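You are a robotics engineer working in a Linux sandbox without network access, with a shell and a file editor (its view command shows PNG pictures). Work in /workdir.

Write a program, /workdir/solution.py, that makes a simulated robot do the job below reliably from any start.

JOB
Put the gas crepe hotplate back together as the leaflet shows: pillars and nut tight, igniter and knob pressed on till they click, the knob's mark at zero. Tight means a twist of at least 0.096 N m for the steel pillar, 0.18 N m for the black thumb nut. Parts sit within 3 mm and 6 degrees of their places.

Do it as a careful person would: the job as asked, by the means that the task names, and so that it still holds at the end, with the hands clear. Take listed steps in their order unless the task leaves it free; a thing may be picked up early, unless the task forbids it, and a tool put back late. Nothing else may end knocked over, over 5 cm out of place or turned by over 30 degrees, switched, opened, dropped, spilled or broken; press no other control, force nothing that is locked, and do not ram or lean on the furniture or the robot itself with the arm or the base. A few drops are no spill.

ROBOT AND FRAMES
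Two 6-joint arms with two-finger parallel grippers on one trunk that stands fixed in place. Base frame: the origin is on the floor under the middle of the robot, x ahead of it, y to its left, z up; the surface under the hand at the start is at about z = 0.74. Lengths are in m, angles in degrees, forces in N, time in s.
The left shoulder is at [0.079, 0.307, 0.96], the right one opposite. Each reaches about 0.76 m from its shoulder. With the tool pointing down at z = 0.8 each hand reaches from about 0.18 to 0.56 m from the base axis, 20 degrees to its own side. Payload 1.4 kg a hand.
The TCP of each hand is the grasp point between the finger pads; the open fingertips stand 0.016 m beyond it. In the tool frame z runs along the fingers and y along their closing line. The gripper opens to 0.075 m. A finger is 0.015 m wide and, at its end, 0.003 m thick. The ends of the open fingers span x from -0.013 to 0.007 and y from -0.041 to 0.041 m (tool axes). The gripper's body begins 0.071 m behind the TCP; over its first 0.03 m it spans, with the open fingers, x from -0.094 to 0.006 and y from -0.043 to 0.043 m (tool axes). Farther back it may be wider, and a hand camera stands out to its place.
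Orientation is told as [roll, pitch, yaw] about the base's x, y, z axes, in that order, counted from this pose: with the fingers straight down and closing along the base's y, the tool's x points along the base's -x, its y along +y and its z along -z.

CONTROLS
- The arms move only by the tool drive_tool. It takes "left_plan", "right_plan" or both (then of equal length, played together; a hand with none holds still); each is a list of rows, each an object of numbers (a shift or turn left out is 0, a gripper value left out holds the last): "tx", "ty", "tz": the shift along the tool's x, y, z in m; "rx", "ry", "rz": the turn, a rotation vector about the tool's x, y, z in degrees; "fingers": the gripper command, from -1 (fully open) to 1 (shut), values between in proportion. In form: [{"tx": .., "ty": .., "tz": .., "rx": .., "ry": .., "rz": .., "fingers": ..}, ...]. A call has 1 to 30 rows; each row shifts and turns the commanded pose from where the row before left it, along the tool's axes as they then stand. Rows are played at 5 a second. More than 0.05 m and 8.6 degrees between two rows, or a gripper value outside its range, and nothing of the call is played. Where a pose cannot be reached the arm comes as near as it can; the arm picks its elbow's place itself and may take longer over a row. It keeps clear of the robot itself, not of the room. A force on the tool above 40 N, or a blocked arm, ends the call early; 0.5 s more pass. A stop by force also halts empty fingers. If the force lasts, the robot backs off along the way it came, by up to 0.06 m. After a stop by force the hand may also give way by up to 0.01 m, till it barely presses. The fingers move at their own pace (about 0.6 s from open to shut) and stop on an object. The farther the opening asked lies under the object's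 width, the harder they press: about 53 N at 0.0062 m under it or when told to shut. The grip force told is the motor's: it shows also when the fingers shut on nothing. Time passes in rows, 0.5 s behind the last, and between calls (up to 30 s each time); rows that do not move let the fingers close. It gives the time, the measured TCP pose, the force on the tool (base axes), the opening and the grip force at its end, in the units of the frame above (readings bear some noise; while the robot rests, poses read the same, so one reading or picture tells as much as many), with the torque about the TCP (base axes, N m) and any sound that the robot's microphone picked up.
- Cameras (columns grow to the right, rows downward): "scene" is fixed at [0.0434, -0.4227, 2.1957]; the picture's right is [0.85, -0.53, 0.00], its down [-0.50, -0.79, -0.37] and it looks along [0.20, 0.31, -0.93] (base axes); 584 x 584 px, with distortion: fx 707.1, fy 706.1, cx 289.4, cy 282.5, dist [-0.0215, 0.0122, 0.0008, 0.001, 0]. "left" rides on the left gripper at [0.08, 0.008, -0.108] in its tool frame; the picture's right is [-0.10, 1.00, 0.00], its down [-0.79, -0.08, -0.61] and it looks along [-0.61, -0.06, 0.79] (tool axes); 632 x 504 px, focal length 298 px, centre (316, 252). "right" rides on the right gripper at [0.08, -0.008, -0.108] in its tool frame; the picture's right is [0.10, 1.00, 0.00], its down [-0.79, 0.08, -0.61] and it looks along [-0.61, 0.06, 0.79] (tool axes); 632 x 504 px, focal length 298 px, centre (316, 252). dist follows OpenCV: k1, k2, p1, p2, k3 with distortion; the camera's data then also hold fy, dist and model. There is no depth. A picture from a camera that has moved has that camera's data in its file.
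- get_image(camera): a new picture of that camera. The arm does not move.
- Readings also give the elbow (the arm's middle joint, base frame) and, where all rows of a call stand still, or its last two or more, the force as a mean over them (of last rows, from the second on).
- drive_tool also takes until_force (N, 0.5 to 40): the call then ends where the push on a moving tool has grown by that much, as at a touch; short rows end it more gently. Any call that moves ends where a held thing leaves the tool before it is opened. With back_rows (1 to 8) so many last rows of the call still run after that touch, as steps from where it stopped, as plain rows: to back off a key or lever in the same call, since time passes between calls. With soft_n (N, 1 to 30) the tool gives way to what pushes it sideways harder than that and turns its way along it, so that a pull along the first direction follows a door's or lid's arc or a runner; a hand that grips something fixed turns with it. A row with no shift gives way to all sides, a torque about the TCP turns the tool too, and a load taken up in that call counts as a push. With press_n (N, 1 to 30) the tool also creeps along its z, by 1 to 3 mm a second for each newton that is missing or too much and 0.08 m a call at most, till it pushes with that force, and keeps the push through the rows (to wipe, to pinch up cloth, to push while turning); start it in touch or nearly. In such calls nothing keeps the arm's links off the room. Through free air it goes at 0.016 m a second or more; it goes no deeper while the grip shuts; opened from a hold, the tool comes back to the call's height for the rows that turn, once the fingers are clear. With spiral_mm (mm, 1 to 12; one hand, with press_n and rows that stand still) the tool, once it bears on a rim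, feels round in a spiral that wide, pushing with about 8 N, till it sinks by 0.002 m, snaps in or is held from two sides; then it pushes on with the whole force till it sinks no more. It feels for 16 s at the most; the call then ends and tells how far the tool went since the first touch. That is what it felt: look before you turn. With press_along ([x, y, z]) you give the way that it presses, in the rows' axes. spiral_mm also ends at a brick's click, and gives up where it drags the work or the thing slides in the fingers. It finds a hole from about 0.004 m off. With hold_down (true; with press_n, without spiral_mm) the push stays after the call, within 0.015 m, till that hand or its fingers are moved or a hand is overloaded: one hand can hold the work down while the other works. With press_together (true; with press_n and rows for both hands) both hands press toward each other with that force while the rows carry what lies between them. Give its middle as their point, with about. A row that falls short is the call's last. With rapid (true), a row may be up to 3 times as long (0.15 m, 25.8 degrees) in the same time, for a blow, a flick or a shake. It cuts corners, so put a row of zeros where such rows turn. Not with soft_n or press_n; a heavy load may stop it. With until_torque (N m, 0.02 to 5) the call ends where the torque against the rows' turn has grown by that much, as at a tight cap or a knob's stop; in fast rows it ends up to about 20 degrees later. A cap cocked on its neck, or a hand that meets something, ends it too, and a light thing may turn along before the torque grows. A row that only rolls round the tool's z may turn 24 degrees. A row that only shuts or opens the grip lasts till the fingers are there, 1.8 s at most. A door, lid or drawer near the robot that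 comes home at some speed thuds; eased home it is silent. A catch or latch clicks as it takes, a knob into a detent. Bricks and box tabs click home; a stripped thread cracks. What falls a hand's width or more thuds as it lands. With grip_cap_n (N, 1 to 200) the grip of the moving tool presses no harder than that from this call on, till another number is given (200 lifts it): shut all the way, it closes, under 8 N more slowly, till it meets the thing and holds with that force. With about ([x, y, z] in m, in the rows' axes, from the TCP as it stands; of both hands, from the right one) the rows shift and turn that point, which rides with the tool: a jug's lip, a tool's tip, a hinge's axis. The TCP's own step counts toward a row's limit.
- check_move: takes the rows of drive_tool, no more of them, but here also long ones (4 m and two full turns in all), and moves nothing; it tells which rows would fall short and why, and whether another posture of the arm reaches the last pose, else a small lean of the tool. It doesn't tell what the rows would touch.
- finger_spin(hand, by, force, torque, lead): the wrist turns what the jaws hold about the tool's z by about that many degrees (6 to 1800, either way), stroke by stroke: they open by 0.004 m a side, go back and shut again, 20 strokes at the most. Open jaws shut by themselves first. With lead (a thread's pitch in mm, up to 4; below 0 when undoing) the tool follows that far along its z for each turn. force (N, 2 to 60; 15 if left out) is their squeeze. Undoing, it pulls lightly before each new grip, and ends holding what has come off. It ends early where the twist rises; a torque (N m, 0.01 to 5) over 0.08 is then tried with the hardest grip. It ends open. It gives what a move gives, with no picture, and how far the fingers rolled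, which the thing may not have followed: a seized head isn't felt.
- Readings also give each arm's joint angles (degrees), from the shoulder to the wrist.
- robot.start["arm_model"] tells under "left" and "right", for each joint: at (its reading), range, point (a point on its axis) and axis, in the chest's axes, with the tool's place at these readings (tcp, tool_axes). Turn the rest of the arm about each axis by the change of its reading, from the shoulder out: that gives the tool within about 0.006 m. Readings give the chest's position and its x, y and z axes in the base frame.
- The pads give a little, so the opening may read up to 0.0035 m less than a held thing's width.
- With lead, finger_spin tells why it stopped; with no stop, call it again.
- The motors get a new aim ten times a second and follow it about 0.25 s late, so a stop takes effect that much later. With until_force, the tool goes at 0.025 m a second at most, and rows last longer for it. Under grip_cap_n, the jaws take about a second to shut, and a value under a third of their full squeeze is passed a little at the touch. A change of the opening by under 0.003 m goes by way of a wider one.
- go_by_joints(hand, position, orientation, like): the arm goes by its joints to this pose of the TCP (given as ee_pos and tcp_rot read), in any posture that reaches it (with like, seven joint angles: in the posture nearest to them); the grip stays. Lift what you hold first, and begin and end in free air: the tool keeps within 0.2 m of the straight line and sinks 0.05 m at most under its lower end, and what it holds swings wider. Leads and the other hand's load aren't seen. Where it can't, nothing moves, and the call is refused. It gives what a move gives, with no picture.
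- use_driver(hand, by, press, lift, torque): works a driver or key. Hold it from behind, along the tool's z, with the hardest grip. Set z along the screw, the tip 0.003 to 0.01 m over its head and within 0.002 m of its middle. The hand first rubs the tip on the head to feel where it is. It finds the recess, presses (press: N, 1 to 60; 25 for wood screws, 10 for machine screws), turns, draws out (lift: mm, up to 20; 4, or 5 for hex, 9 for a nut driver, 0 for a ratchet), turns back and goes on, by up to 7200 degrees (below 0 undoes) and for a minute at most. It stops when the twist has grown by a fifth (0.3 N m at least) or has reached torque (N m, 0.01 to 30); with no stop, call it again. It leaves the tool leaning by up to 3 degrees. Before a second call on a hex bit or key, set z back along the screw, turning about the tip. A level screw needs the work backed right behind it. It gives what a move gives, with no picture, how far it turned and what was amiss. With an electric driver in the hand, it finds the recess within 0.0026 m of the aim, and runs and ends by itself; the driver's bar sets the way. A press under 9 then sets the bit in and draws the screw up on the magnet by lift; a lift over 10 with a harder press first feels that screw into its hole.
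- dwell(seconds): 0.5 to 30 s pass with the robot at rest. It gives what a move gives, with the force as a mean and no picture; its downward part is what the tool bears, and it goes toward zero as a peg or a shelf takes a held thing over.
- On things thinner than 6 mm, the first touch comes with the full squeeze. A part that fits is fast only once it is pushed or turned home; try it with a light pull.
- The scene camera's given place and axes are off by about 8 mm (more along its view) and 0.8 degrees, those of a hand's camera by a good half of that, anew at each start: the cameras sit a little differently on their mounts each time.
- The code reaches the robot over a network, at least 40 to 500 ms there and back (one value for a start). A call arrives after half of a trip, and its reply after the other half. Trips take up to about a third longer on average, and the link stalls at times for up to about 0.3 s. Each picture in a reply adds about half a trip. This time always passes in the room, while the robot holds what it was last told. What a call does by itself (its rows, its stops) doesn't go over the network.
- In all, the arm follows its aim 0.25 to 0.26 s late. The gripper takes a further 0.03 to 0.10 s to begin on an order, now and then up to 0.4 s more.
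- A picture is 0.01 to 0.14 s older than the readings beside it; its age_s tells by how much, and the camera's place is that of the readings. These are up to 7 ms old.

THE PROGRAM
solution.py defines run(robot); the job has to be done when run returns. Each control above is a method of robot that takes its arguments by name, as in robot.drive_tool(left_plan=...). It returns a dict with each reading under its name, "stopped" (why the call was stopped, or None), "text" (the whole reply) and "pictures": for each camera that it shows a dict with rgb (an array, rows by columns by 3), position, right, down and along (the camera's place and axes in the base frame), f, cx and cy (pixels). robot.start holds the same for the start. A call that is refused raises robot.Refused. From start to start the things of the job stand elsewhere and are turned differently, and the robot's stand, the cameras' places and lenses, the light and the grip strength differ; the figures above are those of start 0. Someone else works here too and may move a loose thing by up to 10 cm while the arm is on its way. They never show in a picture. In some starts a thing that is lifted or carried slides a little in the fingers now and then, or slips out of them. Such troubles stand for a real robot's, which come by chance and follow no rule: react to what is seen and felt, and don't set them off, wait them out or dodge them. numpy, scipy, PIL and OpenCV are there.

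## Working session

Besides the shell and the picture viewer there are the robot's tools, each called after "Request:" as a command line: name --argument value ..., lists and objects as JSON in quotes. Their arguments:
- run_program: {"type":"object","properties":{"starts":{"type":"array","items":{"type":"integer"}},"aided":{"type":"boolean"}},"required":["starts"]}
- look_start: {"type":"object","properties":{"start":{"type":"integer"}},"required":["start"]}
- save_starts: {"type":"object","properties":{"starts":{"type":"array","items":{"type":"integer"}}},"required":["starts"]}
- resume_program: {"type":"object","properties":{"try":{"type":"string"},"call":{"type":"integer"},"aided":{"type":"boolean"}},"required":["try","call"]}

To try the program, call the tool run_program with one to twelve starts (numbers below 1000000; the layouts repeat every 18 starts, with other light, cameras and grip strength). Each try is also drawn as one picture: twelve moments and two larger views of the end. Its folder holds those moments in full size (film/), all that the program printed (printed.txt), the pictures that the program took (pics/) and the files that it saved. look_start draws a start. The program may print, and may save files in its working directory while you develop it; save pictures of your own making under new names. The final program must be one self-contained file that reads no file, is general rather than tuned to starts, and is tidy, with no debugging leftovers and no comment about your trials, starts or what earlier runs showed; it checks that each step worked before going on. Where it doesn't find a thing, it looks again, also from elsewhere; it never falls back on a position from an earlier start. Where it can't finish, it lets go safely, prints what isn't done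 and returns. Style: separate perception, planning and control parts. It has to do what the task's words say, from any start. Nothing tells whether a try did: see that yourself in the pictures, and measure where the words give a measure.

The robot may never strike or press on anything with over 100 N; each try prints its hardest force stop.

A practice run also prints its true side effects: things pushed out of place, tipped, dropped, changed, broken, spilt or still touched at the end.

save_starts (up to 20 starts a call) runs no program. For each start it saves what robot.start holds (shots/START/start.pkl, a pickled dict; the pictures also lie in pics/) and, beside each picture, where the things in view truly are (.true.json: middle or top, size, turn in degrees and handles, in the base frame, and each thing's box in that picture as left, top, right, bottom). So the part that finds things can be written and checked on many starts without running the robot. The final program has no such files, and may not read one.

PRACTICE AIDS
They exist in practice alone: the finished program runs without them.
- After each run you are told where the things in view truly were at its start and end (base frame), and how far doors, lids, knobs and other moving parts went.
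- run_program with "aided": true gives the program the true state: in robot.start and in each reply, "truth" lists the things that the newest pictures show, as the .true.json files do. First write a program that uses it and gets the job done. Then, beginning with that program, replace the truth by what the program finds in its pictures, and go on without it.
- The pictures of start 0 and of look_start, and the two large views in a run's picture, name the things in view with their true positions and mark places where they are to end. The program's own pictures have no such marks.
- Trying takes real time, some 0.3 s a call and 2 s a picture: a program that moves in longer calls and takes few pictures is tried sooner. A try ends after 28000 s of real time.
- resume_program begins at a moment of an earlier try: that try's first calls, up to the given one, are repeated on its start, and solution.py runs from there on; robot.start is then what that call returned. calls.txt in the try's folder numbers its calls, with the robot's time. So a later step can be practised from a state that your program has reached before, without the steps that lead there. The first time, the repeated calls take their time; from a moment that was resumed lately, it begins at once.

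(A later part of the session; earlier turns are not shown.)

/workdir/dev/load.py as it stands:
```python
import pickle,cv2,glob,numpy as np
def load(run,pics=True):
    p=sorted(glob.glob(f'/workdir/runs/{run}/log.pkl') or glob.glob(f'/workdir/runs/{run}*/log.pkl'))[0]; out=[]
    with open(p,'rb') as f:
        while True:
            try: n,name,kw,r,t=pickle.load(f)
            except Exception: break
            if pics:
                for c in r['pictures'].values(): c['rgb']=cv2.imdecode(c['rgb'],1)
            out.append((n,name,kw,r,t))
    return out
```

Request:
run_program --starts '[127,128,129,131,132,133,134,135,139,140,141,144]' --aided true

```text
start 127: the program ran to its end; ended at 2233 s after 970 calls; force stops 0; side effects: none; picture: runs/021_start127/film.png
truly, at the start (base frame, m): hotplate body middle [0.425, 0.175, 0.787], turned -90.0 degrees; blue drip shield middle [0.49, -0.07, 0.749], turned -94.0 degrees; copper sleeve middle [0.684, -0.225, 0.75], turned -142.0 degrees; star burner middle [0.386, -0.28, 0.751], turned -160.0 degrees; brass flame cap middle [0.228, 0.061, 0.748], turned 123.0 degrees; brass flame cap middle [0.357, 0.021, 0.748], turned -142.0 degrees; brass flame cap middle [0.335, -0.163, 0.748], turned 95.0 degrees; brass flame cap middle [0.207, 0.005, 0.748], turned -65.0 degrees; brass flame cap middle [0.336, -0.08, 0.748], turned -179.0 degrees; brass flame cap middle [0.295, -0.027, 0.748], turned 7.0 degrees; baking plate middle [0.487, 0.461, 0.762], turned -90.0 degrees; steel pillar middle [0.289, 0.638, 0.774], turned 165.0 degrees; steel pillar middle [0.217, 0.522, 0.774], turned 101.0 degrees; steel pillar middle [0.257, 0.505, 0.786], turned -70.0 degrees; white igniter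 middle [0.337, 0.483, 0.769], turned 72.0 degrees; black thumb nut middle [0.699, 0.031, 0.748], turned 82.0 degrees
truly, at the end (base frame, m): hotplate body middle [0.425, 0.175, 0.787], turned -90.0 degrees; baking plate middle [0.448, 0.175, 0.863], turned -90.0 degrees; gas knob middle [0.291, 0.351, 0.751], turned -69.0 degrees; caramel pot middle [0.29, -0.665, 0.749], turned -90.0 degrees; rolled jam pancake middle [0.39, -0.65, 0.752], turned -95.0 degrees; rolled ham galette middle [0.49, -0.65, 0.752], turned -82.0 degrees; peg board middle [0.276, 0.508, 0.75], turned -93.0 degrees; brown takeaway box inner wall middle [0.41, -0.798, 0.741], turned to -0.0 degrees (shut 90.0, open 0.0)
truly, parts that move: brown takeaway box inner wall turns from 90 (shut) to 0 (open) degrees: -0 at the start, -0 to -0 on the way, -0 at the end
FAIL 2232.7 Setback('dev stop')

start 128: the program ran to its end; ended at 2734 s after 1175 calls; force stops 0; side effects: gg board on the floor; picture: runs/021_start128/film.png
truly, at the start (base frame, m): hotplate body middle [0.642, 0.011, 0.787], turned -89.0 degrees; blue drip shield middle [0.706, -0.22, 0.749], turned -78.0 degrees; copper sleeve middle [0.49, -0.307, 0.75], turned -92.0 degrees; star burner middle [0.547, -0.491, 0.751], turned 41.0 degrees; brass flame cap middle [0.496, -0.186, 0.748], turned 69.0 degrees; brass flame cap middle [0.576, -0.229, 0.748], turned 73.0 degrees; brass flame cap middle [0.429, -0.293, 0.748], turned 174.0 degrees; brass flame cap middle [0.438, -0.039, 0.748], turned 155.0 degrees; brass flame cap middle [0.498, -0.245, 0.748], turned 137.0 degrees; brass flame cap middle [0.556, -0.281, 0.748], turned -26.0 degrees; baking plate middle [0.658, 0.275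, 0.762], turned -90.0 degrees; steel pillar middle [0.596, 0.432, 0.774], turned -141.0 degrees; steel pillar middle [0.493, 0.357, 0.774], turned -35.0 degrees; steel pillar middle [0.481, 0.289, 0.786], turned 167.0 degrees; white igniter middle [0.486, 0.245, 0.781], turned 82.0 degrees; black thumb nut middle [0.713, -0.386, 0.748], turned 109.0 degrees
truly, at the end (base frame, m): hotplate body middle [0.619, -0.008, 0.787], turned -97.0 degrees; blue drip shield middle [0.639, -0.01, 0.789], turned -67.0 degrees; copper sleeve middle [0.639, -0.01, 0.794], turned -102.0 degrees; star burner middle [0.639, -0.01, 0.814], turned 37.0 degrees; brass flame cap middle [0.704, 0.01, 0.808], turned 70.0 degrees; brass flame cap middle [0.683, -0.052, 0.797], turned 136.0 degrees; brass flame cap middle [0.429, -0.293, 0.748], turned 174.0 degrees; brass flame cap middle [0.694, -0.01, 0.797], turned -110.0 degrees; brass flame cap middle [0.668, -0.064, 0.797], turned 130.0 degrees; brass flame cap middle [0.662, 0.036, 0.797], turned 90.0 degrees; baking plate middle [0.658, 0.275, 0.762], turned -90.0 degrees; steel pillar middle [0.58, -0.088, 0.814], turned -179.0 degrees; steel pillar middle [0.601, 0.079, 0.814], turned -51.0 degrees; steel pillar middle [0.735, -0.022, 0.817], turned 113.0 degrees; white igniter middle [0.543, 0.001, 0.811], turned 66.0 degrees; black thumb nut middle [0.639, -0.01, 0.83], turned 120.0 degrees
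solution.py:464: RuntimeWarning: Mean of empty slice.
  return np.nan_to_num(edge_score(view, uv, normal, outline.style, width, full), nan=unseen).mean(1)
  ret = um.true_divide(
FAIL 2733.4 Setback('dev time')

start 129: the program ran to its end; ended at 1672 s after 806 calls; force stops 0; side effects: none; picture: runs/021_start129/film.png
truly, at the start (base frame, m): hotplate body middle [0.525, 0.025, 0.787], turned -90.0 degrees; blue drip shield middle [0.602, -0.2, 0.749], turned 12.0 degrees; copper sleeve middle [0.751, -0.057, 0.75], turned 139.0 degrees; star burner middle [0.407, -0.415, 0.751], turned -24.0 degrees; brass flame cap middle [0.373, -0.128, 0.748], turned -80.0 degrees; brass flame cap middle [0.428, -0.174, 0.748], turned -16.0 degrees; brass flame cap middle [0.331, -0.079, 0.748], turned 110.0 degrees; brass flame cap middle [0.326, 0.013, 0.748], turned -114.0 degrees; brass flame cap middle [0.37, -0.272, 0.748], turned 145.0 degrees; brass flame cap middle [0.533, -0.368, 0.748], turned -129.0 degrees; baking plate middle [0.58, 0.352, 0.762], turned -95.0 degrees; steel pillar middle [0.361, 0.482, 0.774], turned 173.0 degrees; steel pillar middle [0.416, 0.388, 0.774], turned -92.0 degrees; steel pillar middle [0.31, 0.365, 0.774], turned -78.0 degrees; white igniter middle [0.314, 0.269, 0.748], turned -86.0 degrees; black thumb nut middle [0.74, -0.237, 0.748], turned 23.0 degrees
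truly, at the end (base frame, m): hotplate body middle [0.525, 0.025, 0.787], turned -90.0 degrees; blue drip shield middle [0.602, -0.2, 0.749], turned 12.0 degrees; copper sleeve middle [0.751, -0.057, 0.75], turned 139.0 degrees; star burner middle [0.407, -0.415, 0.751], turned -24.0 degrees; brass flame cap middle [0.373, -0.128, 0.748], turned -80.0 degrees; brass flame cap middle [0.428, -0.174, 0.748], turned -16.0 degrees; brass flame cap middle [0.331, -0.079, 0.748], turned 110.0 degrees; brass flame cap middle [0.326, 0.013, 0.748], turned -114.0 degrees; brass flame cap middle [0.37, -0.272, 0.748], turned 145.0 degrees; brass flame cap middle [0.533, -0.368, 0.748], turned -129.0 degrees; baking plate middle [0.58, 0.352, 0.762], turned -95.0 degrees; steel pillar middle [0.496, -0.059, 0.814], turned 97.0 degrees; steel pillar middle [0.608, 0.007, 0.789], turned 59.0 degrees; steel pillar middle [0.497, 0.109, 0.814], turned -13.0 degrees; white igniter middle [0.477, 0.03, 0.788], turned -162.0 degrees; black thumb nut middle [0.74, -0.237, 0.748], turned 23.0 degrees
FAIL 1671.7 Setback('dev stop')

start 131: the program ran to its end; ended at 2217 s after 898 calls; force stops 0; side effects: gg pillar0 on the floor; picture: runs/021_start131/film.png
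truly, at the start (base frame, m): hotplate body middle [0.385, 0.135, 0.787], turned -91.0 degrees; blue drip shield middle [0.472, -0.145, 0.749], turned -91.0 degrees; copper sleeve middle [0.258, -0.132, 0.75], turned -68.0 degrees; star burner middle [0.3, -0.245, 0.751], turned -78.0 degrees; brass flame cap middle [0.174, 0.287, 0.748], turned 87.0 degrees; brass flame cap middle [0.317, -0.052, 0.748], turned -103.0 degrees; brass flame cap middle [0.231, -0.07, 0.748], turned 90.0 degrees; brass flame cap middle [0.587, -0.026, 0.748], turned 171.0 degrees; brass flame cap middle [0.189, -0.244, 0.748], turned -23.0 degrees; brass flame cap middle [0.627, -0.28, 0.748], turned -103.0 degrees; baking plate middle [0.415, 0.465, 0.762], turned -92.0 degrees; steel pillar middle [0.163, 0.553, 0.774], turned 150.0 degrees; steel pillar middle [0.181, 0.476, 0.774], turned 82.0 degrees; steel pillar middle [0.264, 0.452, 0.774], turned -4.0 degrees; white igniter middle [0.19, 0.339, 0.769], turned -179.0 degrees; black thumb nut middle [0.451, -0.293, 0.748], turned -99.0 degrees
truly, at the end (base frame, m): hotplate body middle [0.385, 0.135, 0.787], turned -91.0 degrees; brass flame cap middle [0.175, 0.284, 0.748], turned 85.0 degrees; baking plate middle [0.407, 0.134, 0.859], turned -92.0 degrees; steel pillar middle [0.357, 0.22, 0.814], turned -76.0 degrees; gas knob middle [0.241, -0.006, 0.751], turned 120.0 degrees; rolled jam pancake middle [0.34, -0.7, 0.752], turned -95.0 degrees; caramel pot middle [0.24, -0.715, 0.749], turned -90.0 degrees; rolled ham galette middle [0.44, -0.7, 0.752], turned -82.0 degrees; peg board middle [0.222, 0.46, 0.75], turned -90.0 degrees; hotplate leaflet middle [0.677, 0.349, 0.873], turned -87.0 degrees
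FAIL 2216.3 Setback('dev stop')

start 132: the program ran to its end; ended at 1539 s after 560 calls; force stops 0; side effects: none; picture: runs/021_start132/film.png
truly, at the start (base frame, m): hotplate body middle [0.443, 0.188, 0.787], turned -93.0 degrees; blue drip shield middle [0.482, -0.044, 0.749], turned -84.0 degrees; copper sleeve middle [0.597, -0.216, 0.75], turned -170.0 degrees; star burner middle [0.286, -0.23, 0.751], turned 35.0 degrees; brass flame cap middle [0.218, 0.135, 0.748], turned 1.0 degrees; brass flame cap middle [0.228, 0.027, 0.748], turned -139.0 degrees; brass flame cap middle [0.309, -0.072, 0.748], turned 134.0 degrees; brass flame cap middle [0.639, 0.028, 0.748], turned -88.0 degrees; brass flame cap middle [0.433, -0.276, 0.748], turned 95.0 degrees; brass flame cap middle [0.427, -0.22, 0.748], turned -71.0 degrees; baking plate middle [0.474, 0.492, 0.762], turned -82.0 degrees; steel pillar middle [0.225, 0.583, 0.774], turned 99.0 degrees; steel pillar middle [0.286, 0.555, 0.786], turned -172.0 degrees; steel pillar middle [0.211, 0.502, 0.774], turned -167.0 degrees; white igniter middle [0.292, 0.468, 0.781], turned -13.0 degrees; black thumb nut middle [0.693, -0.038, 0.748], turned 38.0 degrees
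truly, at the end (base frame, m): hotplate body middle [0.443, 0.188, 0.787], turned -92.0 degrees; blue drip shield middle [0.464, 0.188, 0.789], turned -17.0 degrees; star burner middle [0.464, 0.187, 0.814], turned 147.0 degrees; baking plate middle [0.464, 0.188, 0.863], turned -91.0 degrees; steel pillar middle [0.418, 0.273, 0.814], turned -168.0 degrees; white igniter middle [0.366, 0.191, 0.81], turned -16.0 degrees; gas knob middle [0.313, 0.194, 0.791], turned -92.0 degrees; peg board middle [0.286, 0.503, 0.75], turned -85.0 degrees; caramel pot middle [0.29, -0.665, 0.749], turned -90.0 degrees; rolled jam pancake middle [0.39, -0.65, 0.752], turned -95.0 degrees; rolled ham galette middle [0.49, -0.65, 0.752], turned -82.0 degrees
done 1538.9 []

start 133: the program ran to its end; ended at 2732 s after 1104 calls; force stops 1, the hardest at 44 N; side effects: none; picture: runs/021_start133/film.png
truly, at the start (base frame, m): hotplate body middle [0.425, 0.075, 0.787], turned -90.0 degrees; blue drip shield middle [0.419, -0.191, 0.749], turned -89.0 degrees; copper sleeve middle [0.449, -0.358, 0.75], turned -39.0 degrees; star burner middle [0.317, -0.372, 0.751], turned 15.0 degrees; brass flame cap middle [0.271, -0.093, 0.748], turned -56.0 degrees; brass flame cap middle [0.225, 0.043, 0.748], turned -20.0 degrees; brass flame cap middle [0.305, -0.216, 0.748], turned 144.0 degrees; brass flame cap middle [0.643, -0.268, 0.748], turned 160.0 degrees; brass flame cap middle [0.556, -0.103, 0.748], turned -58.0 degrees; brass flame cap middle [0.616, 0.1, 0.748], turned -173.0 degrees; baking plate middle [0.478, 0.351, 0.762], turned -83.0 degrees; steel pillar middle [0.401, 0.528, 0.774], turned 43.0 degrees; steel pillar middle [0.292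, 0.488, 0.774], turned -78.0 degrees; steel pillar middle [0.264, 0.346, 0.786], turned 102.0 degrees; white igniter middle [0.226, 0.294, 0.748], turned 102.0 degrees; black thumb nut middle [0.678, -0.14, 0.748], turned -60.0 degrees
truly, at the end (base frame, m): hotplate body middle [0.5, 0.38, 0.787], turned -62.0 degrees; blue drip shield middle [0.519, 0.389, 0.789], turned -50.0 degrees; copper sleeve middle [0.519, 0.389, 0.794], turned -130.0 degrees; star burner middle [0.519, 0.389, 0.814], turned 118.0 degrees; brass flame cap middle [0.516, 0.349, 0.797], turned -66.0 degrees; brass flame cap middle [0.578, 0.387, 0.824], turned 109.0 degrees; brass flame cap middle [0.46, 0.392, 0.824], turned -179.0 degrees; brass flame cap middle [0.546, 0.337, 0.824], turned 123.0 degrees; brass flame cap middle [0.492, 0.442, 0.824], turned -28.0 degrees; brass flame cap middle [0.551, 0.439, 0.824], turned -152.0 degrees; baking plate middle [0.457, 0.622, 0.762], turned -77.0 degrees; steel pillar middle [0.514, 0.292, 0.814], turned 97.0 degrees; steel pillar middle [0.436, 0.441, 0.814], turned -40.0 degrees; steel pillar middle [0.604, 0.434, 0.814], turned 33.0 degrees; white igniter middle [0.439, 0.354, 0.809], turned -51.0 degrees; black thumb nut middle [0.518, 0.389, 0.83], turned -179.0 degrees
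FAIL 2731.3 Setback('dev time')

start 134: the program ran to its end; ended at 1621 s after 686 calls; force stops 0; side effects: none; picture: runs/021_start134/film.png
truly, at the start (base frame, m): hotplate body middle [0.57, 0.017, 0.787], turned -90.0 degrees; blue drip shield middle [0.755, -0.221, 0.749], turned 93.0 degrees; copper sleeve middle [0.605, -0.274, 0.75], turned 89.0 degrees; star burner middle [0.489, -0.384, 0.751], turned 66.0 degrees; brass flame cap middle [0.392, -0.148, 0.748], turned 163.0 degrees; brass flame cap middle [0.44, -0.259, 0.748], turned 47.0 degrees; brass flame cap middle [0.615, -0.192, 0.748], turned 168.0 degrees; brass flame cap middle [0.677, -0.432, 0.748], turned 78.0 degrees; brass flame cap middle [0.511, -0.245, 0.748], turned 27.0 degrees; brass flame cap middle [0.412, -0.203, 0.748], turned -8.0 degrees; baking plate middle [0.609, 0.314, 0.762], turned -93.0 degrees; steel pillar middle [0.416, 0.481, 0.749], turned 167.0 degrees; steel pillar middle [0.407, 0.371, 0.786], turned -95.0 degrees; steel pillar middle [0.465, 0.324, 0.755], turned -69.0 degrees; white igniter middle [0.405, 0.254, 0.781], turned -133.0 degrees; black thumb nut middle [0.465, -0.15, 0.748], turned -157.0 degrees
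truly, at the end (base frame, m): hotplate body middle [0.57, 0.017, 0.787], turned -90.0 degrees; blue drip shield middle [0.696, -0.32, 0.749], turned 111.0 degrees; copper sleeve middle [0.605, -0.274, 0.75], turned 89.0 degrees; star burner middle [0.489, -0.384, 0.751], turned 66.0 degrees; brass flame cap middle [0.392, -0.148, 0.748], turned 163.0 degrees; brass flame cap middle [0.44, -0.259, 0.748], turned 47.0 degrees; brass flame cap middle [0.615, -0.192, 0.748], turned 168.0 degrees; brass flame cap middle [0.677, -0.432, 0.748], turned 78.0 degrees; brass flame cap middle [0.511, -0.245, 0.748], turned 27.0 degrees; brass flame cap middle [0.412, -0.203, 0.748], turned -8.0 degrees; baking plate middle [0.609, 0.314, 0.762], turned -93.0 degrees; steel pillar middle [0.552, -0.025, 0.789], turned 159.0 degrees; steel pillar middle [0.687, 0.017, 0.814], turned -121.0 degrees; steel pillar middle [0.542, 0.101, 0.814], turned -75.0 degrees; white igniter middle [0.493, 0.017, 0.81], turned -131.0 degrees; black thumb nut middle [0.465, -0.15, 0.748], turned -157.0 degrees
FAIL 1621.4 Setback('dev stop')

start 135: the program ran to its end; ended at 2533 s after 1020 calls; force stops 3, the hardest at 40 N; side effects: gg knob is still touched; picture: runs/021_start135/film.png
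truly, at the start (base frame, m): hotplate body middle [0.475, -0.025, 0.787], turned -90.0 degrees; blue drip shield middle [0.642, -0.287, 0.749], turned 4.0 degrees; copper sleeve middle [0.563, -0.424, 0.75], turned 151.0 degrees; star burner middle [0.402, -0.435, 0.751], turned -173.0 degrees; brass flame cap middle [0.287, -0.208, 0.748], turned -138.0 degrees; brass flame cap middle [0.467, -0.289, 0.748], turned 159.0 degrees; brass flame cap middle [0.365, -0.272, 0.748], turned -22.0 degrees; brass flame cap middle [0.519, -0.234, 0.748], turned -150.0 degrees; brass flame cap middle [0.268, -0.069, 0.748], turned -59.0 degrees; brass flame cap middle [0.437, -0.215, 0.748], turned -78.0 degrees; baking plate middle [0.538, 0.24, 0.762], turned -87.0 degrees; steel pillar middle [0.371, 0.366, 0.774], turned 105.0 degrees; steel pillar middle [0.413, 0.278, 0.757], turned -87.0 degrees; steel pillar middle [0.337, 0.244, 0.786], turned 26.0 degrees; white igniter middle [0.279, 0.264, 0.769], turned -6.0 degrees; black thumb nut middle [0.648, -0.542, 0.748], turned -19.0 degrees
truly, at the end (base frame, m): hotplate body middle [0.475, -0.025, 0.787], turned -90.0 degrees; blue drip shield middle [0.495, -0.025, 0.789], turned 34.0 degrees; star burner middle [0.495, -0.025, 0.814], turned -30.0 degrees; brass flame cap middle [0.444, 0.004, 0.824], turned 1.0 degrees; brass flame cap middle [0.495, -0.084, 0.824], turned -91.0 degrees; brass flame cap middle [0.445, -0.055, 0.824], turned -22.0 degrees; brass flame cap middle [0.547, -0.054, 0.824], turned -138.0 degrees; brass flame cap middle [0.495, 0.034, 0.824], turned 10.0 degrees; brass flame cap middle [0.545, 0.005, 0.824], turned -66.0 degrees; baking plate middle [0.249, -0.059, 0.764], turned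 178.0 degrees; steel pillar middle [0.446, 0.059, 0.814], turned 129.0 degrees; steel pillar middle [0.446, -0.109, 0.814], turned 172.0 degrees; steel pillar middle [0.592, -0.026, 0.814], turned -4.0 degrees; white igniter middle [0.398, -0.025, 0.81], turned -7.0 degrees; black thumb nut middle [0.495, -0.025, 0.83], turned 84.0 degrees; gas knob middle [0.345, -0.016, 0.816], turned -94.0 degrees
solution.py:464: RuntimeWarning: Mean of empty slice.
  return np.nan_to_num(edge_score(view, uv, normal, outline.style, width, full), nan=unseen).mean(1)
  ret = um.true_divide(
FAIL 2532.7 Setback('dev stop')

start 139: the program ran to its end; ended at 1818 s after 754 calls; force stops 1, the hardest at 40 N; side effects: none; picture: runs/021_start139/film.png
truly, at the start (base frame, m): hotplate body middle [0.532, -0.088, 0.787], turned -89.0 degrees; blue drip shield middle [0.61, -0.331, 0.749], turned -86.0 degrees; copper sleeve middle [0.466, -0.254, 0.75], turned 33.0 degrees; star burner middle [0.68, -0.549, 0.751], turned -112.0 degrees; brass flame cap middle [0.327, -0.043, 0.748], turned 86.0 degrees; brass flame cap middle [0.341, -0.309, 0.748], turned -78.0 degrees; brass flame cap middle [0.419, -0.321, 0.748], turned -76.0 degrees; brass flame cap middle [0.417, -0.498, 0.748], turned 127.0 degrees; brass flame cap middle [0.494, -0.351, 0.748], turned -91.0 degrees; brass flame cap middle [0.311, -0.116, 0.748], turned -147.0 degrees; baking plate middle [0.581, 0.198, 0.762], turned -95.0 degrees; steel pillar middle [0.429, 0.381, 0.774], turned -40.0 degrees; steel pillar middle [0.356, 0.247, 0.786], turned -94.0 degrees; steel pillar middle [0.4, 0.205, 0.774], turned -165.0 degrees; white igniter middle [0.41, 0.127, 0.769], turned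 167.0 degrees; black thumb nut middle [0.78, -0.16, 0.748], turned -25.0 degrees
truly, at the end (base frame, m): hotplate body middle [0.538, -0.31, 0.787], turned -73.0 degrees; blue drip shield middle [0.557, -0.305, 0.789], turned -39.0 degrees; copper sleeve middle [0.557, -0.305, 0.794], turned -39.0 degrees; star burner middle [0.565, -0.369, 0.81], turned -110.0 degrees; brass flame cap middle [0.341, -0.309, 0.748], turned -78.0 degrees; brass flame cap middle [0.417, -0.498, 0.748], turned 127.0 degrees; brass flame cap middle [0.311, -0.116, 0.748], turned -147.0 degrees; baking plate middle [0.581, 0.198, 0.762], turned -95.0 degrees; steel pillar middle [0.535, -0.399, 0.814], turned -20.0 degrees; steel pillar middle [0.486, -0.238, 0.814], turned 139.0 degrees; steel pillar middle [0.65, -0.277, 0.814], turned -157.0 degrees; white igniter middle [0.464, -0.333, 0.81], turned 163.0 degrees; black thumb nut middle [0.79, -0.156, 0.748], turned -21.0 degrees; peg board middle [0.364, 0.254, 0.75], turned -95.0 degrees; hotplate leaflet middle [0.854, 0.201, 0.873], turned -86.0 degrees
FAIL 1818.0 Setback('dev stop')

start 140: the program ran to its end; ended at 2690 s after 1036 calls; force stops 0; side effects: none; picture: runs/021_start140/film.png
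truly, at the start (base frame, m): hotplate body middle [0.471, 0.081, 0.787], turned -92.0 degrees; blue drip shield middle [0.729, -0.153, 0.749], turned -2.0 degrees; copper sleeve middle [0.624, -0.315, 0.75], turned 87.0 degrees; star burner middle [0.428, -0.391, 0.751], turned -100.0 degrees; brass flame cap middle [0.309, -0.143, 0.748], turned 49.0 degrees; brass flame cap middle [0.543, -0.098, 0.748], turned -96.0 degrees; brass flame cap middle [0.382, -0.146, 0.748], turned -17.0 degrees; brass flame cap middle [0.694, 0.017, 0.748], turned 16.0 degrees; brass flame cap middle [0.459, -0.074, 0.748], turned 61.0 degrees; brass flame cap middle [0.354, -0.229, 0.748], turned -23.0 degrees; baking plate middle [0.536, 0.351, 0.762], turned -88.0 degrees; steel pillar middle [0.361, 0.564, 0.774], turned 6.0 degrees; steel pillar middle [0.286, 0.392, 0.749], turned -87.0 degrees; white igniter middle [0.363, 0.347, 0.781], turned 174.0 degrees; black thumb nut middle [0.518, -0.205, 0.748], turned 53.0 degrees; gas knob middle [0.306, 0.236, 0.751], turned -91.0 degrees
truly, at the end (base frame, m): hotplate body middle [0.471, 0.081, 0.787], turned -92.0 degrees; blue drip shield middle [0.491, 0.081, 0.789], turned -12.0 degrees; star burner middle [0.491, 0.08, 0.814], turned -94.0 degrees; baking plate middle [0.489, 0.077, 0.863], turned -96.0 degrees; steel pillar middle [0.439, -0.002, 0.814], turned 6.0 degrees; white igniter middle [0.394, 0.084, 0.81], turned 171.0 degrees; gas knob middle [0.341, 0.086, 0.791], turned -94.0 degrees; peg board middle [0.349, 0.401, 0.75], turned -95.0 degrees; rolled jam pancake middle [0.44, -0.75, 0.752], turned -95.0 degrees
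solution.py:464: RuntimeWarning: Mean of empty slice.
  return np.nan_to_num(edge_score(view, uv, normal, outline.style, width, full), nan=unseen).mean(1)
  ret = um.true_divide(
done 2690.3 ['brass flame cap']

start 141: the program ran to its end; ended at 2262 s after 847 calls; force stops 0; side effects: none; picture: runs/021_start141/film.png
truly, at the start (base frame, m): hotplate body middle [0.536, 0.021, 0.787], turned -87.0 degrees; blue drip shield middle [0.589, -0.219, 0.749], turned -89.0 degrees; copper sleeve middle [0.79, -0.133, 0.75], turned -99.0 degrees; star burner middle [0.514, -0.426, 0.751], turned -138.0 degrees; brass flame cap middle [0.363, -0.154, 0.748], turned 37.0 degrees; brass flame cap middle [0.391, -0.289, 0.748], turned 28.0 degrees; brass flame cap middle [0.415, -0.164, 0.748], turned -53.0 degrees; brass flame cap middle [0.334, -0.042, 0.748], turned -34.0 degrees; brass flame cap middle [0.347, -0.217, 0.748], turned 100.0 degrees; brass flame cap middle [0.349, -0.361, 0.748], turned -115.0 degrees; baking plate middle [0.563, 0.344, 0.762], turned -93.0 degrees; steel pillar middle [0.35, 0.525, 0.774], turned -46.0 degrees; steel pillar middle [0.407, 0.412, 0.786], turned -84.0 degrees; steel pillar middle [0.326, 0.321, 0.774], turned -40.0 degrees; white igniter middle [0.323, 0.287, 0.748], turned -92.0 degrees; black thumb nut middle [0.766, -0.205, 0.748], turned -150.0 degrees
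truly, at the end (base frame, m): hotplate body middle [0.536, 0.021, 0.787], turned -87.0 degrees; blue drip shield middle [0.556, 0.023, 0.789], turned -66.0 degrees; copper sleeve middle [0.556, 0.022, 0.794], turned -55.0 degrees; star burner middle [0.556, 0.023, 0.814], turned -143.0 degrees; brass flame cap middle [0.563, -0.036, 0.824], turned 69.0 degrees; brass flame cap middle [0.509, -0.013, 0.824], turned -60.0 degrees; baking plate middle [0.557, 0.022, 0.863], turned -87.0 degrees; steel pillar middle [0.512, -0.065, 0.814], turned -76.0 degrees; steel pillar middle [0.503, 0.103, 0.814], turned 1.0 degrees; steel pillar middle [0.653, 0.028, 0.814], turned -96.0 degrees; white igniter middle [0.459, 0.016, 0.81], turned 108.0 degrees; gas knob middle [0.406, 0.013, 0.791], turned -85.0 degrees; peg board middle [0.384, 0.37, 0.75], turned -90.0 degrees
done 2261.8 []

start 144: the program ran to its end; ended at 1717 s after 662 calls; force stops 0; side effects: none; picture: runs/021_start144/film.png
truly, at the start (base frame, m): hotplate body middle [0.408, 0.067, 0.787], turned -92.0 degrees; blue drip shield middle [0.512, -0.169, 0.749], turned -88.0 degrees; copper sleeve middle [0.634, -0.005, 0.75], turned 78.0 degrees; star burner middle [0.448, -0.4, 0.751], turned -59.0 degrees; brass flame cap middle [0.327, -0.124, 0.748], turned -176.0 degrees; brass flame cap middle [0.38, -0.264, 0.748], turned -52.0 degrees; brass flame cap middle [0.258, -0.313, 0.748], turned -155.0 degrees; brass flame cap middle [0.378, -0.134, 0.748], turned 66.0 degrees; brass flame cap middle [0.244, -0.243, 0.748], turned -178.0 degrees; brass flame cap middle [0.274, -0.131, 0.748], turned 90.0 degrees; baking plate middle [0.479, 0.351, 0.762], turned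 -86.0 degrees; steel pillar middle [0.257, 0.546, 0.774], turned -48.0 degrees; steel pillar middle [0.315, 0.428, 0.749], turned 110.0 degrees; steel pillar middle [0.227, 0.395, 0.786], turned 112.0 degrees; white igniter middle [0.242, 0.283, 0.769], turned -87.0 degrees; black thumb nut middle [0.581, -0.318, 0.748], turned -3.0 degrees
truly, at the end (base frame, m): hotplate body middle [0.407, 0.067, 0.787], turned -92.0 degrees; blue drip shield middle [0.428, 0.067, 0.789], turned -90.0 degrees; star burner middle [0.428, 0.066, 0.814], turned -32.0 degrees; brass flame cap middle [0.378, 0.098, 0.824], turned -80.0 degrees; baking plate middle [0.429, 0.065, 0.863], turned -92.0 degrees; steel pillar middle [0.382, 0.152, 0.814], turned -42.0 degrees; white igniter middle [0.33, 0.07, 0.81], turned -89.0 degrees; gas knob middle [0.278, 0.072, 0.791], turned -91.0 degrees; peg board middle [0.252, 0.411, 0.75], turned -92.0 degrees; caramel pot middle [0.29, -0.765, 0.749], turned -90.0 degrees; rolled jam pancake middle [0.39, -0.75, 0.752], turned -95.0 degrees
solution.py:464: RuntimeWarning: Mean of empty slice.
  return np.nan_to_num(edge_score(view, uv, normal, outline.style, width, full), nan=unseen).mean(1)
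  ret = um.true_divide(
done 1717.0 []
```

```bash
cd /workdir; for s in 127 128 129 131 132 133 134 135 139 140 141 144; do echo "--- $s"; grep -E '!!|survey' runs/021_start$s/trace.txt | cut -c1-130; done
```

```text
--- 127
174 379s survey 17 table 741.9 [438.  176.  741.9] 0.1 pla 0.60 shi 0.64 bur 0.54 boa 0.66 sle 0.61 kno 0.78 nut 0.72 ign 0.74 pil
391 1044s !! the right arm stopped: stopped in row 4 (right hand): the held thing left the tool; the commanded pose is now the mea
491 1288s !! a black thumb nut does not go on 
502 1308s !! a black thumb nut is not where it was 
608 1497s !! a black thumb nut is not to be found 
709 1684s !! a black thumb nut is not to be found 
709 1684s !! GIVE UP 
863 2016s !! the baking plate sits askew 
898 2087s !! the baking plate sits askew 
935 2163s !! the baking plate sits askew 
970 2233s !! the baking plate sits askew 
970 2233s !! GIVE UP 
--- 128
66 118s survey 18 table 739.7 [670.5  -3.1 739.7] -0.3 lea 0.52 pla 0.59 shi 0.56 bur 0.66 boa 0.69 sle 0.58 nut 0.76 kno 0.54 ign
318 828s !! the left arm stopped: stopped in row 3 (left hand): the arm was blocked; the commanded pose is now the measured one 
339 875s !! a white igniter is not where it was 
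721 1902s !! not seen 
721 1902s !! a brass flame cap is not where it was 
828 2087s !! a brass flame cap is not to be found 
896 2230s !! not seen 
896 2230s !! a brass flame cap is not where it was 
1003 2415s !! a brass flame cap is not to be found 
1039 2482s !! not seen 
1039 2482s !! a brass flame cap is not where it was 
1146 2669s !! a brass flame cap is not to be found 
1146 2669s !! GIVE UP 
--- 129
75 164s survey 18 table 740.5 [549.1  26.4 740.5] -0.2 lea 0.49 pla 0.56 shi 0.59 bur 0.65 boa 0.48 sle 0.62 nut 0.71 kno 0.45 pil
122 270s !! a steel pillar is not where it was 
144 313s !! a steel pillar is not where it was 
165 352s !! a steel pillar is not where it was 
188 398s !! a steel pillar is not where it was 
188 398s !! GIVE UP 
345 851s !! a white igniter does not click home 
346 853s !! the left arm stopped: stopped in row 5 (left hand): the held thing left the tool; the commanded pose is now the measur
584 1270s !! a white igniter is not to be found 
806 1672s !! no white igniter is within reach 
806 1672s !! GIVE UP 
--- 131
85 254s survey 18 table 741.0 [401.3 131.2 741. ] -1.2 lea 0.49 pla 0.65 shi 0.64 bur 0.66 boa 0.61 sle 0.53 nut 0.77 kno 0.60 ign
187 600s !! a steel pillar is not where it was 
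274 774s !! a steel pillar is not where it was 
407 1043s !! no steel pillar is within reach 
432 1092s !! a steel pillar is not where it was 
432 1092s !! GIVE UP 
461 1155s !! a blue drip shield is not where it was 
689 1781s !! the fingers do not get round a brass flame cap 
793 2009s !! the baking plate sits askew 
828 2078s !! the baking plate sits askew 
863 2148s !! the baking plate sits askew 
898 2216s !! the baking plate sits askew 
898 2216s !! GIVE UP 
--- 132
79 193s survey 18 table 740.6 [463.4 183.9 740.6] -2.9 lea 0.46 pla 0.69 shi 0.64 bur 0.66 boa 0.58 sle 0.57 nut 0.69 kno 0.54 ign
--- 133
75 170s survey 18 table 740.5 [450.6  73.6 740.5] -0.1 lea 0.55 pla 0.60 shi 0.52 bur 0.74 boa 0.60 sle 0.57 nut 0.78 kno 0.52 pil
220 651s !! the left arm stopped: stopped in row 6 (left hand): the arm was blocked; the commanded pose is now the measured one 
257 729s !! no white igniter is within reach 
363 969s !! a blue drip shield is not where it was 
452 1196s !! a blue drip shield does not go on 
564 1445s !! the right arm stopped: stopped in row 13 (right hand): the held thing left the tool; the commanded pose is now the me
815 2122s !! a brass flame cap does not go on 
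889 2309s !! a brass flame cap does not go on 
903 2341s !! the left arm stopped: stopped in row 2 (left hand): the force on the tool passed its limit at 44 N (the readings are 
968 2486s !! a brass flame cap is not where it was 
1074 2669s !! a brass flame cap is not to be found 
--- 134
130 289s survey 18 table 740.1 [588.5  23.  740.1] 0.2 lea 0.58 pla 0.72 shi 0.69 bur 0.61 boa 0.50 sle 0.59 kno 0.68 nut 0.68 ign
318 795s !! a steel pillar is not where it was 
340 834s !! a steel pillar is not where it was 
361 869s !! a steel pillar is not where it was 
381 902s !! a steel pillar is not where it was 
381 902s !! GIVE UP 
472 1116s !! a blue drip shield does not go on 
564 1336s !! a blue drip shield does not go on 
659 1566s !! a blue drip shield does not go on 
686 1621s !! the right arm stopped: stopped in row 4 (right hand): the held thing left the tool; the commanded pose is now the mea
686 1621s !! GIVE UP 
--- 135
75 166s survey 18 table 739.7 [494.8 -25.  739.7] -0.2 lea 0.50 pla 0.56 shi 0.62 bur 0.60 boa 0.59 sle 0.47 kno 0.66 nut 0.54 ign
365 994s !! the fingers do not get round a black thumb nut 
497 1393s !! a brass flame cap is not where it was 
663 1787s !! a baking plate does not go on 
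692 1853s !! the left arm stopped: stopped in row 29 (left hand): the held thing left the tool; the commanded pose is now the meas
800 2059s !! a baking plate is not to be found 
901 2254s !! a baking plate is not to be found 
901 2254s !! GIVE UP 
913 2287s !! the fingers do not get round a gas knob 
937 2338s !! the left arm stopped: stopped in row 4 (left hand): the force on the tool passed its limit at 40 N (the readings are 
975 2423s !! the left arm stopped: stopped in row 4 (left hand): the force on the tool passed its limit at 40 N (the readings are 
1020 2533s !! the left arm stopped: stopped in row 6 (left hand): the force on the tool passed its limit at 40 N (the readings are
1020 2533s !! GIVE UP 
--- 139
78 185s survey 18 table 739.5 [546.4 -92.1 739.5] 0.8 lea 0.51 pla 0.73 shi 0.38 bur 0.30 boa 0.50 sle 0.45 nut 0.57 kno 0.49 pil 
136 416s !! a steel pillar is not where it was 
461 1278s !! a star burner does not go on 
462 1283s !! the right arm stopped: stopped in row 20 (right hand): the held thing left the tool; the commanded pose is now the me
569 1473s !! a star burner is not to be found 
676 1649s !! a star burner is not to be found 
676 1649s !! GIVE UP 
692 1692s !! a black thumb nut is not where it was 
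715 1738s !! a black thumb nut is not where it was 
730 1764s !! the right arm stopped: stopped in row 8 (right hand): the force on the tool passed its limit at 40 N (the readings ar
754 1818s !! a black thumb nut is not where it was 
754 1818s !! GIVE UP 
--- 140
75 166s survey 18 table 741.8 [487.6  76.2 741.8] -2.4 lea 0.46 pla 0.71 shi 0.62 bur 0.59 boa 0.59 sle 0.72 nut 0.67 kno 0.46 ign
525 1525s !! a brass flame cap does not go on 
601 1724s !! a brass flame cap does not go on 
686 1943s !! a brass flame cap does not go on 
732 2054s !! the left arm stopped: stopped in row 4 (left hand): the arm was blocked (hand on something outside); the commanded po
732 2054s !! GIVE UP 
791 2183s !! a brass flame cap is not where it was 
897 2373s !! a brass flame cap is not to be found 
954 2501s !! the baking plate sits askew 
--- 141
75 173s survey 18 table 740.4 [561.   20.  740.4] 2.8 lea 0.34 pla 0.52 shi 0.49 bur 0.58 boa 0.59 sle 0.68 nut 0.70 kno 0.41 pil 
504 1475s !! a brass flame cap is not where it was 
580 1672s !! a brass flame cap does not go on 
743 2040s !! the fingers do not get round a baking plate 
754 2063s !! a baking plate is not where it was 
788 2136s !! the baking plate sits askew 
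--- 144
79 196s survey 18 table 739.7 [434.   63.9 739.7] -2.9 lea 0.39 pla 0.64 shi 0.62 bur 0.59 boa 0.42 sle 0.67 kno 0.51 nut 0.50 pil
233 656s !! a steel pillar does not go on 
```

```bash
cd /workdir; cat dev/pv.py dev/lg.py; awk '$1>=370 && $1<=502' runs/021_start127/trace.txt | cut -c1-170 | grep -v "^[0-9]* [0-9]*s dab" | head -90
```

```text
import sys,glob,cv2,numpy as np
# pv.py cols scale run:k[:x0,y0,x1,y1] ...
cols,sc=int(sys.argv[1]),float(sys.argv[2]); ims=[]
for a in sys.argv[3:]:
    p=a.split(':'); d=sorted(glob.glob('/workdir/runs/*_start'+p[0]) if '_' not in p[0] else glob.glob('/workdir/runs/'+p[0]))[-1]
    for k in p[1].split(','):
        im=cv2.imread(d+'/dbg/%03d.jpg'%int(k))
        if len(p)>2: x0,y0,x1,y1=map(int,p[2].split(',')); im=im[2*y0:2*y1,2*x0:2*x1]
        im=cv2.resize(im,None,fx=sc/2,fy=sc/2,interpolation=cv2.INTER_AREA); cv2.putText(im,p[0]+':'+k,(3,14),0,.5,(0,255,255),1); ims.append(im)
h=max(i.shape[0] for i in ims);w=max(i.shape[1] for i in ims)
ims=[np.pad(i,((0,h-i.shape[0]),(0,w-i.shape[1]),(0,0))) for i in ims]
while len(ims)%cols: ims.append(ims[0]*0)
cv2.imwrite('/workdir/view/a.png',np.vstack([np.hstack(ims[i:i+cols]) for i in range(0,len(ims),cols)]))
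import sys
from load import *
L=load(sys.argv[1],False); a,b=map(int,sys.argv[2].split('-')); h=sys.argv[3]
for n,name,kw,r,t in L:
    if a<=n<=b and name=='drive_tool':
        rows=kw.get(h+'_plan')
        if rows: print(n,'%.1f'%r['time_s'],len(rows),'q',r[h+'_joint angles'],'F',r[h+'_wrist_force'],r[h+'_moment'],'w %.1f'%(1000*r[h+'_width']),(r['stopped'] or '')[:60],r.get('heard',''))
370 1004s lower 45.6 [-1.1 -0.9 43.7 -0.3  0.1  0.1]  
371 1006s lower 35.6 [-0.5 -0.  37.2 -0.  -0.1  0.2]  
372 1008s lower 25.6 [ 0.4  1.2 24.5  0.3 -0.2 -0.1]  
373 1010s lower 15.6 [ 0.8  0.9 18.8  0.3 -0.4  0. ]  
374 1012s lower 5.6 [ 0.8  1.3 10.2  0.3 -0.5 -0. ]  
375 1014s lower -4.4 [ 0.4  3.  -0.6  0.4 -0.5  0.1]  
376 1015s lower -7.0 [ 1.2  2.1 -1.   0.4 -0.5 -0. ]  
380 1020s check True 1.00/40 [-0.4  0.7  0.9 -0.1 -0.  -0. ] tru [ 0.1 -0.3  0.4] T0 Y-105 z44 #36
380 1020s == star burner right True  cost 2.3 lean 37/37 [ 381.1 -279.7  741.9]  
382 1027s watch 0.76/223 [ 0.3  1.4 -0.6 -0.1  0.1 -0.1] tru [ 3.   0.7 -1.1] T0 Y-160 z0 #37
384 1030s watch 0.75/238 [ 0.3  0.3 -0.4 -0.1  0.   0.1] tru [ 3.4  1.  -1.5] T0 Y-160 z0 #38
385 1034s down [ 0.1 -0.4 -0.   0.1 -0.1  0.1] q [ -1.1  17.2 149.1 -22.   77.4 -16.2] 
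386 1036s grip 34.2 42.3 
387 1036s in hand 0.68|0.70/221 [-0.7  0.2 -0.   0.  -0.3 -0.1]  #39
390 1042s lifted [-0.9  0.6 -2.2  0.1  0.2 -0.1] [1.6, 0.7, -6.4] 
391 1044s !! the right arm stopped: stopped in row 4 (right hand): the held thing left the tool; the commanded pose is now the measured one 
400 1058s search star burner 0.13 [ 381.  -279.9  741.9] 0.0 0.7640716442161035 tru [ 2.5  0.1 -0.5] T0 Y-160 z0 
400 1058s == star burner right True  cost 2.3 lean 37/37 [ 381.  -279.9  741.9]  
402 1066s watch 0.70/228 [ 0.6 -1.1 -0.2 -0.   0.  -0.2] tru [ 3.1 -0.9 -0.7] T0 Y-160 z0 #40
404 1069s watch 0.71/238 [ 0.1 -0.1 -0.2 -0.1  0.   0. ] tru [ 3.2 -1.  -0.8] T0 Y-160 z0 #41
405 1073s down [-0.9  0.4  0.2  0.1  0.1  0.1] q [ 13.7  19.9 141.1  -5.5 119.2  49.1] 
406 1074s grip 33.6 40.7 
407 1074s in hand 0.72|0.71/221 [-0.4  0.3 -0.4  0.1 -0.1 -0. ]  #42
410 1080s lifted [-0.2 -0.4 -0.9  0.1 -0.1 -0.1] [-0.5, 0.7, -6.6] 
413 1089s in hand 0.61|0.63/222 [-0.   0.1 -0.1  0.4 -0.2  0. ]  #43
413 1089s sight True drift [-1.7 -0.7 -2.5 -0.2  0.3  0. ] part [-1.1 -1.  51.6  0.2  0.1 -0. ] tru [ 0.4 -0.1  0.6] T0 Y-90 z115 
416 1096s in hand 0.67|0.66/220 [-0.3 -0.   0.  -0.   0.2  0.1]  #44
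416 1096s sight True drift [-2.  -0.8 -2.2 -0.2  0.2  0. ] part [ 0.  -1.7 34.1 -0.9  0.1 -0.1] tru [-0.5 -0.5 -0.9] T1 Y-90 z97 
419 1105s over [-0.   0.5 35.3  0.1  0.1  0.2] q [ 53.7  59.5  44.3  39.9 103.5  21.1] 
420 1107s lower 25.3 [-0.5 -0.4 27.1 -0.1  0.  -0.2]  
421 1109s lower 15.3 [ 0.1  0.9 18.7  0.  -0.1 -0.2]  
422 1112s lower 5.3 [-1.  -0.5  3.6 -0.1 -0.   0. ]  
423 1114s lower -4.7 [-0.3 -0.1 -0.1  0.1 -0.2 -0.1]  
424 1115s lower -7.0 [-0.2 -0.2 -0.5  0.2 -0.2 -0.1]  
428 1122s check True 0.75/228 [ 0.7  0.7  0.3 -0.   0.   0.2] tru [ 0.2 -0.3  0.3] T0 Y-90 z64 #45
428 1122s == black thumb nut left True  cost 4.2 lean 50/50 [694.1  34.6 741.9]  
432 1137s watch 0.95/40 [ 2.8 -4.5  0.  -0.  -0.  -0. ] tru [ 5.4 -1.9  0. ] T0 Y82 z0 #46
434 1140s watch 0.97/40 [ 0.5 -0.3  0.  -0.  -0.  -0. ] tru [ 5.9 -2.2  0.1] T0 Y82 z0 #47
437 1149s down [-1.9  0.8 -4.   0.1  0.4 -0.2] q [23.9 74.7 47.2  3.3 92.2  4.1] 
438 1150s grip 26.5 20.3 
439 1150s in hand 0.95|0.95/20 [ 1.6 -0.1  0.  -0.4  0.6 -0. ]  #48
440 1153s lifted [-2.4 -0.  -7.5  0.2  0.5 -0.1] [-0.1, 1.0, -2.3] 
442 1160s in hand 0.55|1.00/21 [ 0.9  0.1  0.   0.  -0.1  0. ] SLID #49
442 1160s sight True drift [ 0.8  0.6 -0.4  0.  -0.1  0. ] part [-0.2 -0.9 35.9 -0.1  0.  -0.1] tru [ 1.3 -3.9 -1.1] T1 Y43 z119 
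444 1163s in hand 1.00|1.00/20 [-0.4 -0.  -0.3  0.   2.4 -0. ]  #50
444 1163s sight True drift [ 0.9  0.2 -0.3  0.  -0.1  0. ] part [-0.3  0.3 19.1  2.3  1.4  0.2] tru [ 1.4 -4.  -0.9] T0 Y43 z102 
445 1166s over [-0.5 -0.2 16.9 -0.  -0.  -0.1] q [  3.3  11.5 132.7  -4.8  47.8 -41.6] 
446 1168s lower 6.9 [ 1.5 -0.1 11.  -0.2 -0.6  0.1]  
447 1170s lower -3.0 [ 5.8 -3.7 10.4 -1.5 -1.8 -0.4]  
461 1207s in hand 0.90|0.90/21 [ 0.   0.1  0.3 -0.2  0.5  0. ]  #51
461 1207s sight True drift [ 1.3  1.1 -0.2  0.1 -0.1  0. ] part [ 1.1 -0.1 19.4 -1.7 -0.8 -0. ] tru [ 2.5 -3.9 -0.6] T2 Y45 z101 
462 1211s over [-0.4  0.2 16.3  0.2 -0.1 -0.1] q [  4.3  11.5 131.7  -2.6  49.9 -42. ] 
463 1213s lower 6.3 [ 3.  -1.7 11.7 -0.4 -0.8 -0.1]  
464 1215s lower -3.0 [ 7.9 -4.  11.  -1.3 -2.1 -0.2]  
477 1249s in hand 1.00|1.00/21 [ 0.   0.   0.3 -0.   0.7  0. ]  #52
477 1249s sight True drift [ 1.2  1.1 -0.3  0.  -0.   0. ] part [-0.4  0.7 19.2 -0.2 -0.1  0.2] tru [ 2.1 -4.2  0.2] T3 Y46 z101 
478 1252s over [-0.6 -0.1 15.4  0.2  0.1 -0.1] q [  4.3  11.7 131.7  -2.7  49.7 -41.8] 
479 1254s lower 5.4 [ 3.1 -1.  11.5 -0.4 -0.9 -0.1]  
480 1256s lower -3.0 [ 7.6 -4.6 10.9 -1.1 -2.  -0.3]  
491 1288s !! a black thumb nut does not go on 
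500 1303s body 3 3 [437.5 175.7 742. ] 0.13215327490468098 
500 1303s == black thumb nut left True  cost 0.1 lean 0/0 [437.7 178.3 844.5]  
502 1308s watch 0.10/40 [ 5.9 -5.1  0.   0.   0.  -0. ] tru [ 39.7 -55.4  53.5] T55 Y131 z38 #53
502 1308s !! a black thumb nut is not where it was 
```

```bash
cd /workdir; python3 dev/pv.py 3 1.5 127:47,48,49,50,51,53:130,150,500,504; grep -E "^(44[5-9]|45[0-9]|460) " runs/021_start127/trace.txt | cut -c1-120
```

```text
445 1166s over [-0.5 -0.2 16.9 -0.  -0.  -0.1] q [  3.3  11.5 132.7  -4.8  47.8 -41.6] 
446 1168s lower 6.9 [ 1.5 -0.1 11.  -0.2 -0.6  0.1]  
447 1170s lower -3.0 [ 5.8 -3.7 10.4 -1.5 -1.8 -0.4]  
448 1173s dab [-1.5  1.5] [ 2.8 -0.5 10.8 -0.6 -1.6 -0.1]  
449 1176s dab [-2.2  1.8] [ 3.3  0.5 10.7 -1.  -1.7 -0.2]  
450 1179s dab [-2.6  1.5] [ 1.   0.7 10.5 -0.6 -1.5 -0.3]  
451 1182s dab [-3.2  0.8] [ 1.7 -0.2 10.7 -0.3 -1.5 -0.1]  
452 1185s dab [-3.3  0.7] [ 2.8 -0.8 10.4 -0.9 -1.8 -0.1]  
453 1188s dab [-3.4  0.9] [ 1.4 -0.8 10.6 -0.9 -1.7 -0.1]  
454 1191s dab [-3.8  1.5] [ 1.6  0.7 10.8 -0.9 -1.6 -0.2]  
455 1194s dab [-3.8  1.2] [ 1.1 -0.8 10.5 -0.8 -1.6 -0.3]  
456 1197s dab [-3.8  1.5] [ 1.  -0.  10.7 -0.5 -1.6 -0.3]  
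457 1200s dab [-3.8  1.6] [ 2.   0.8 10.6 -0.8 -1.5 -0.4]  
```

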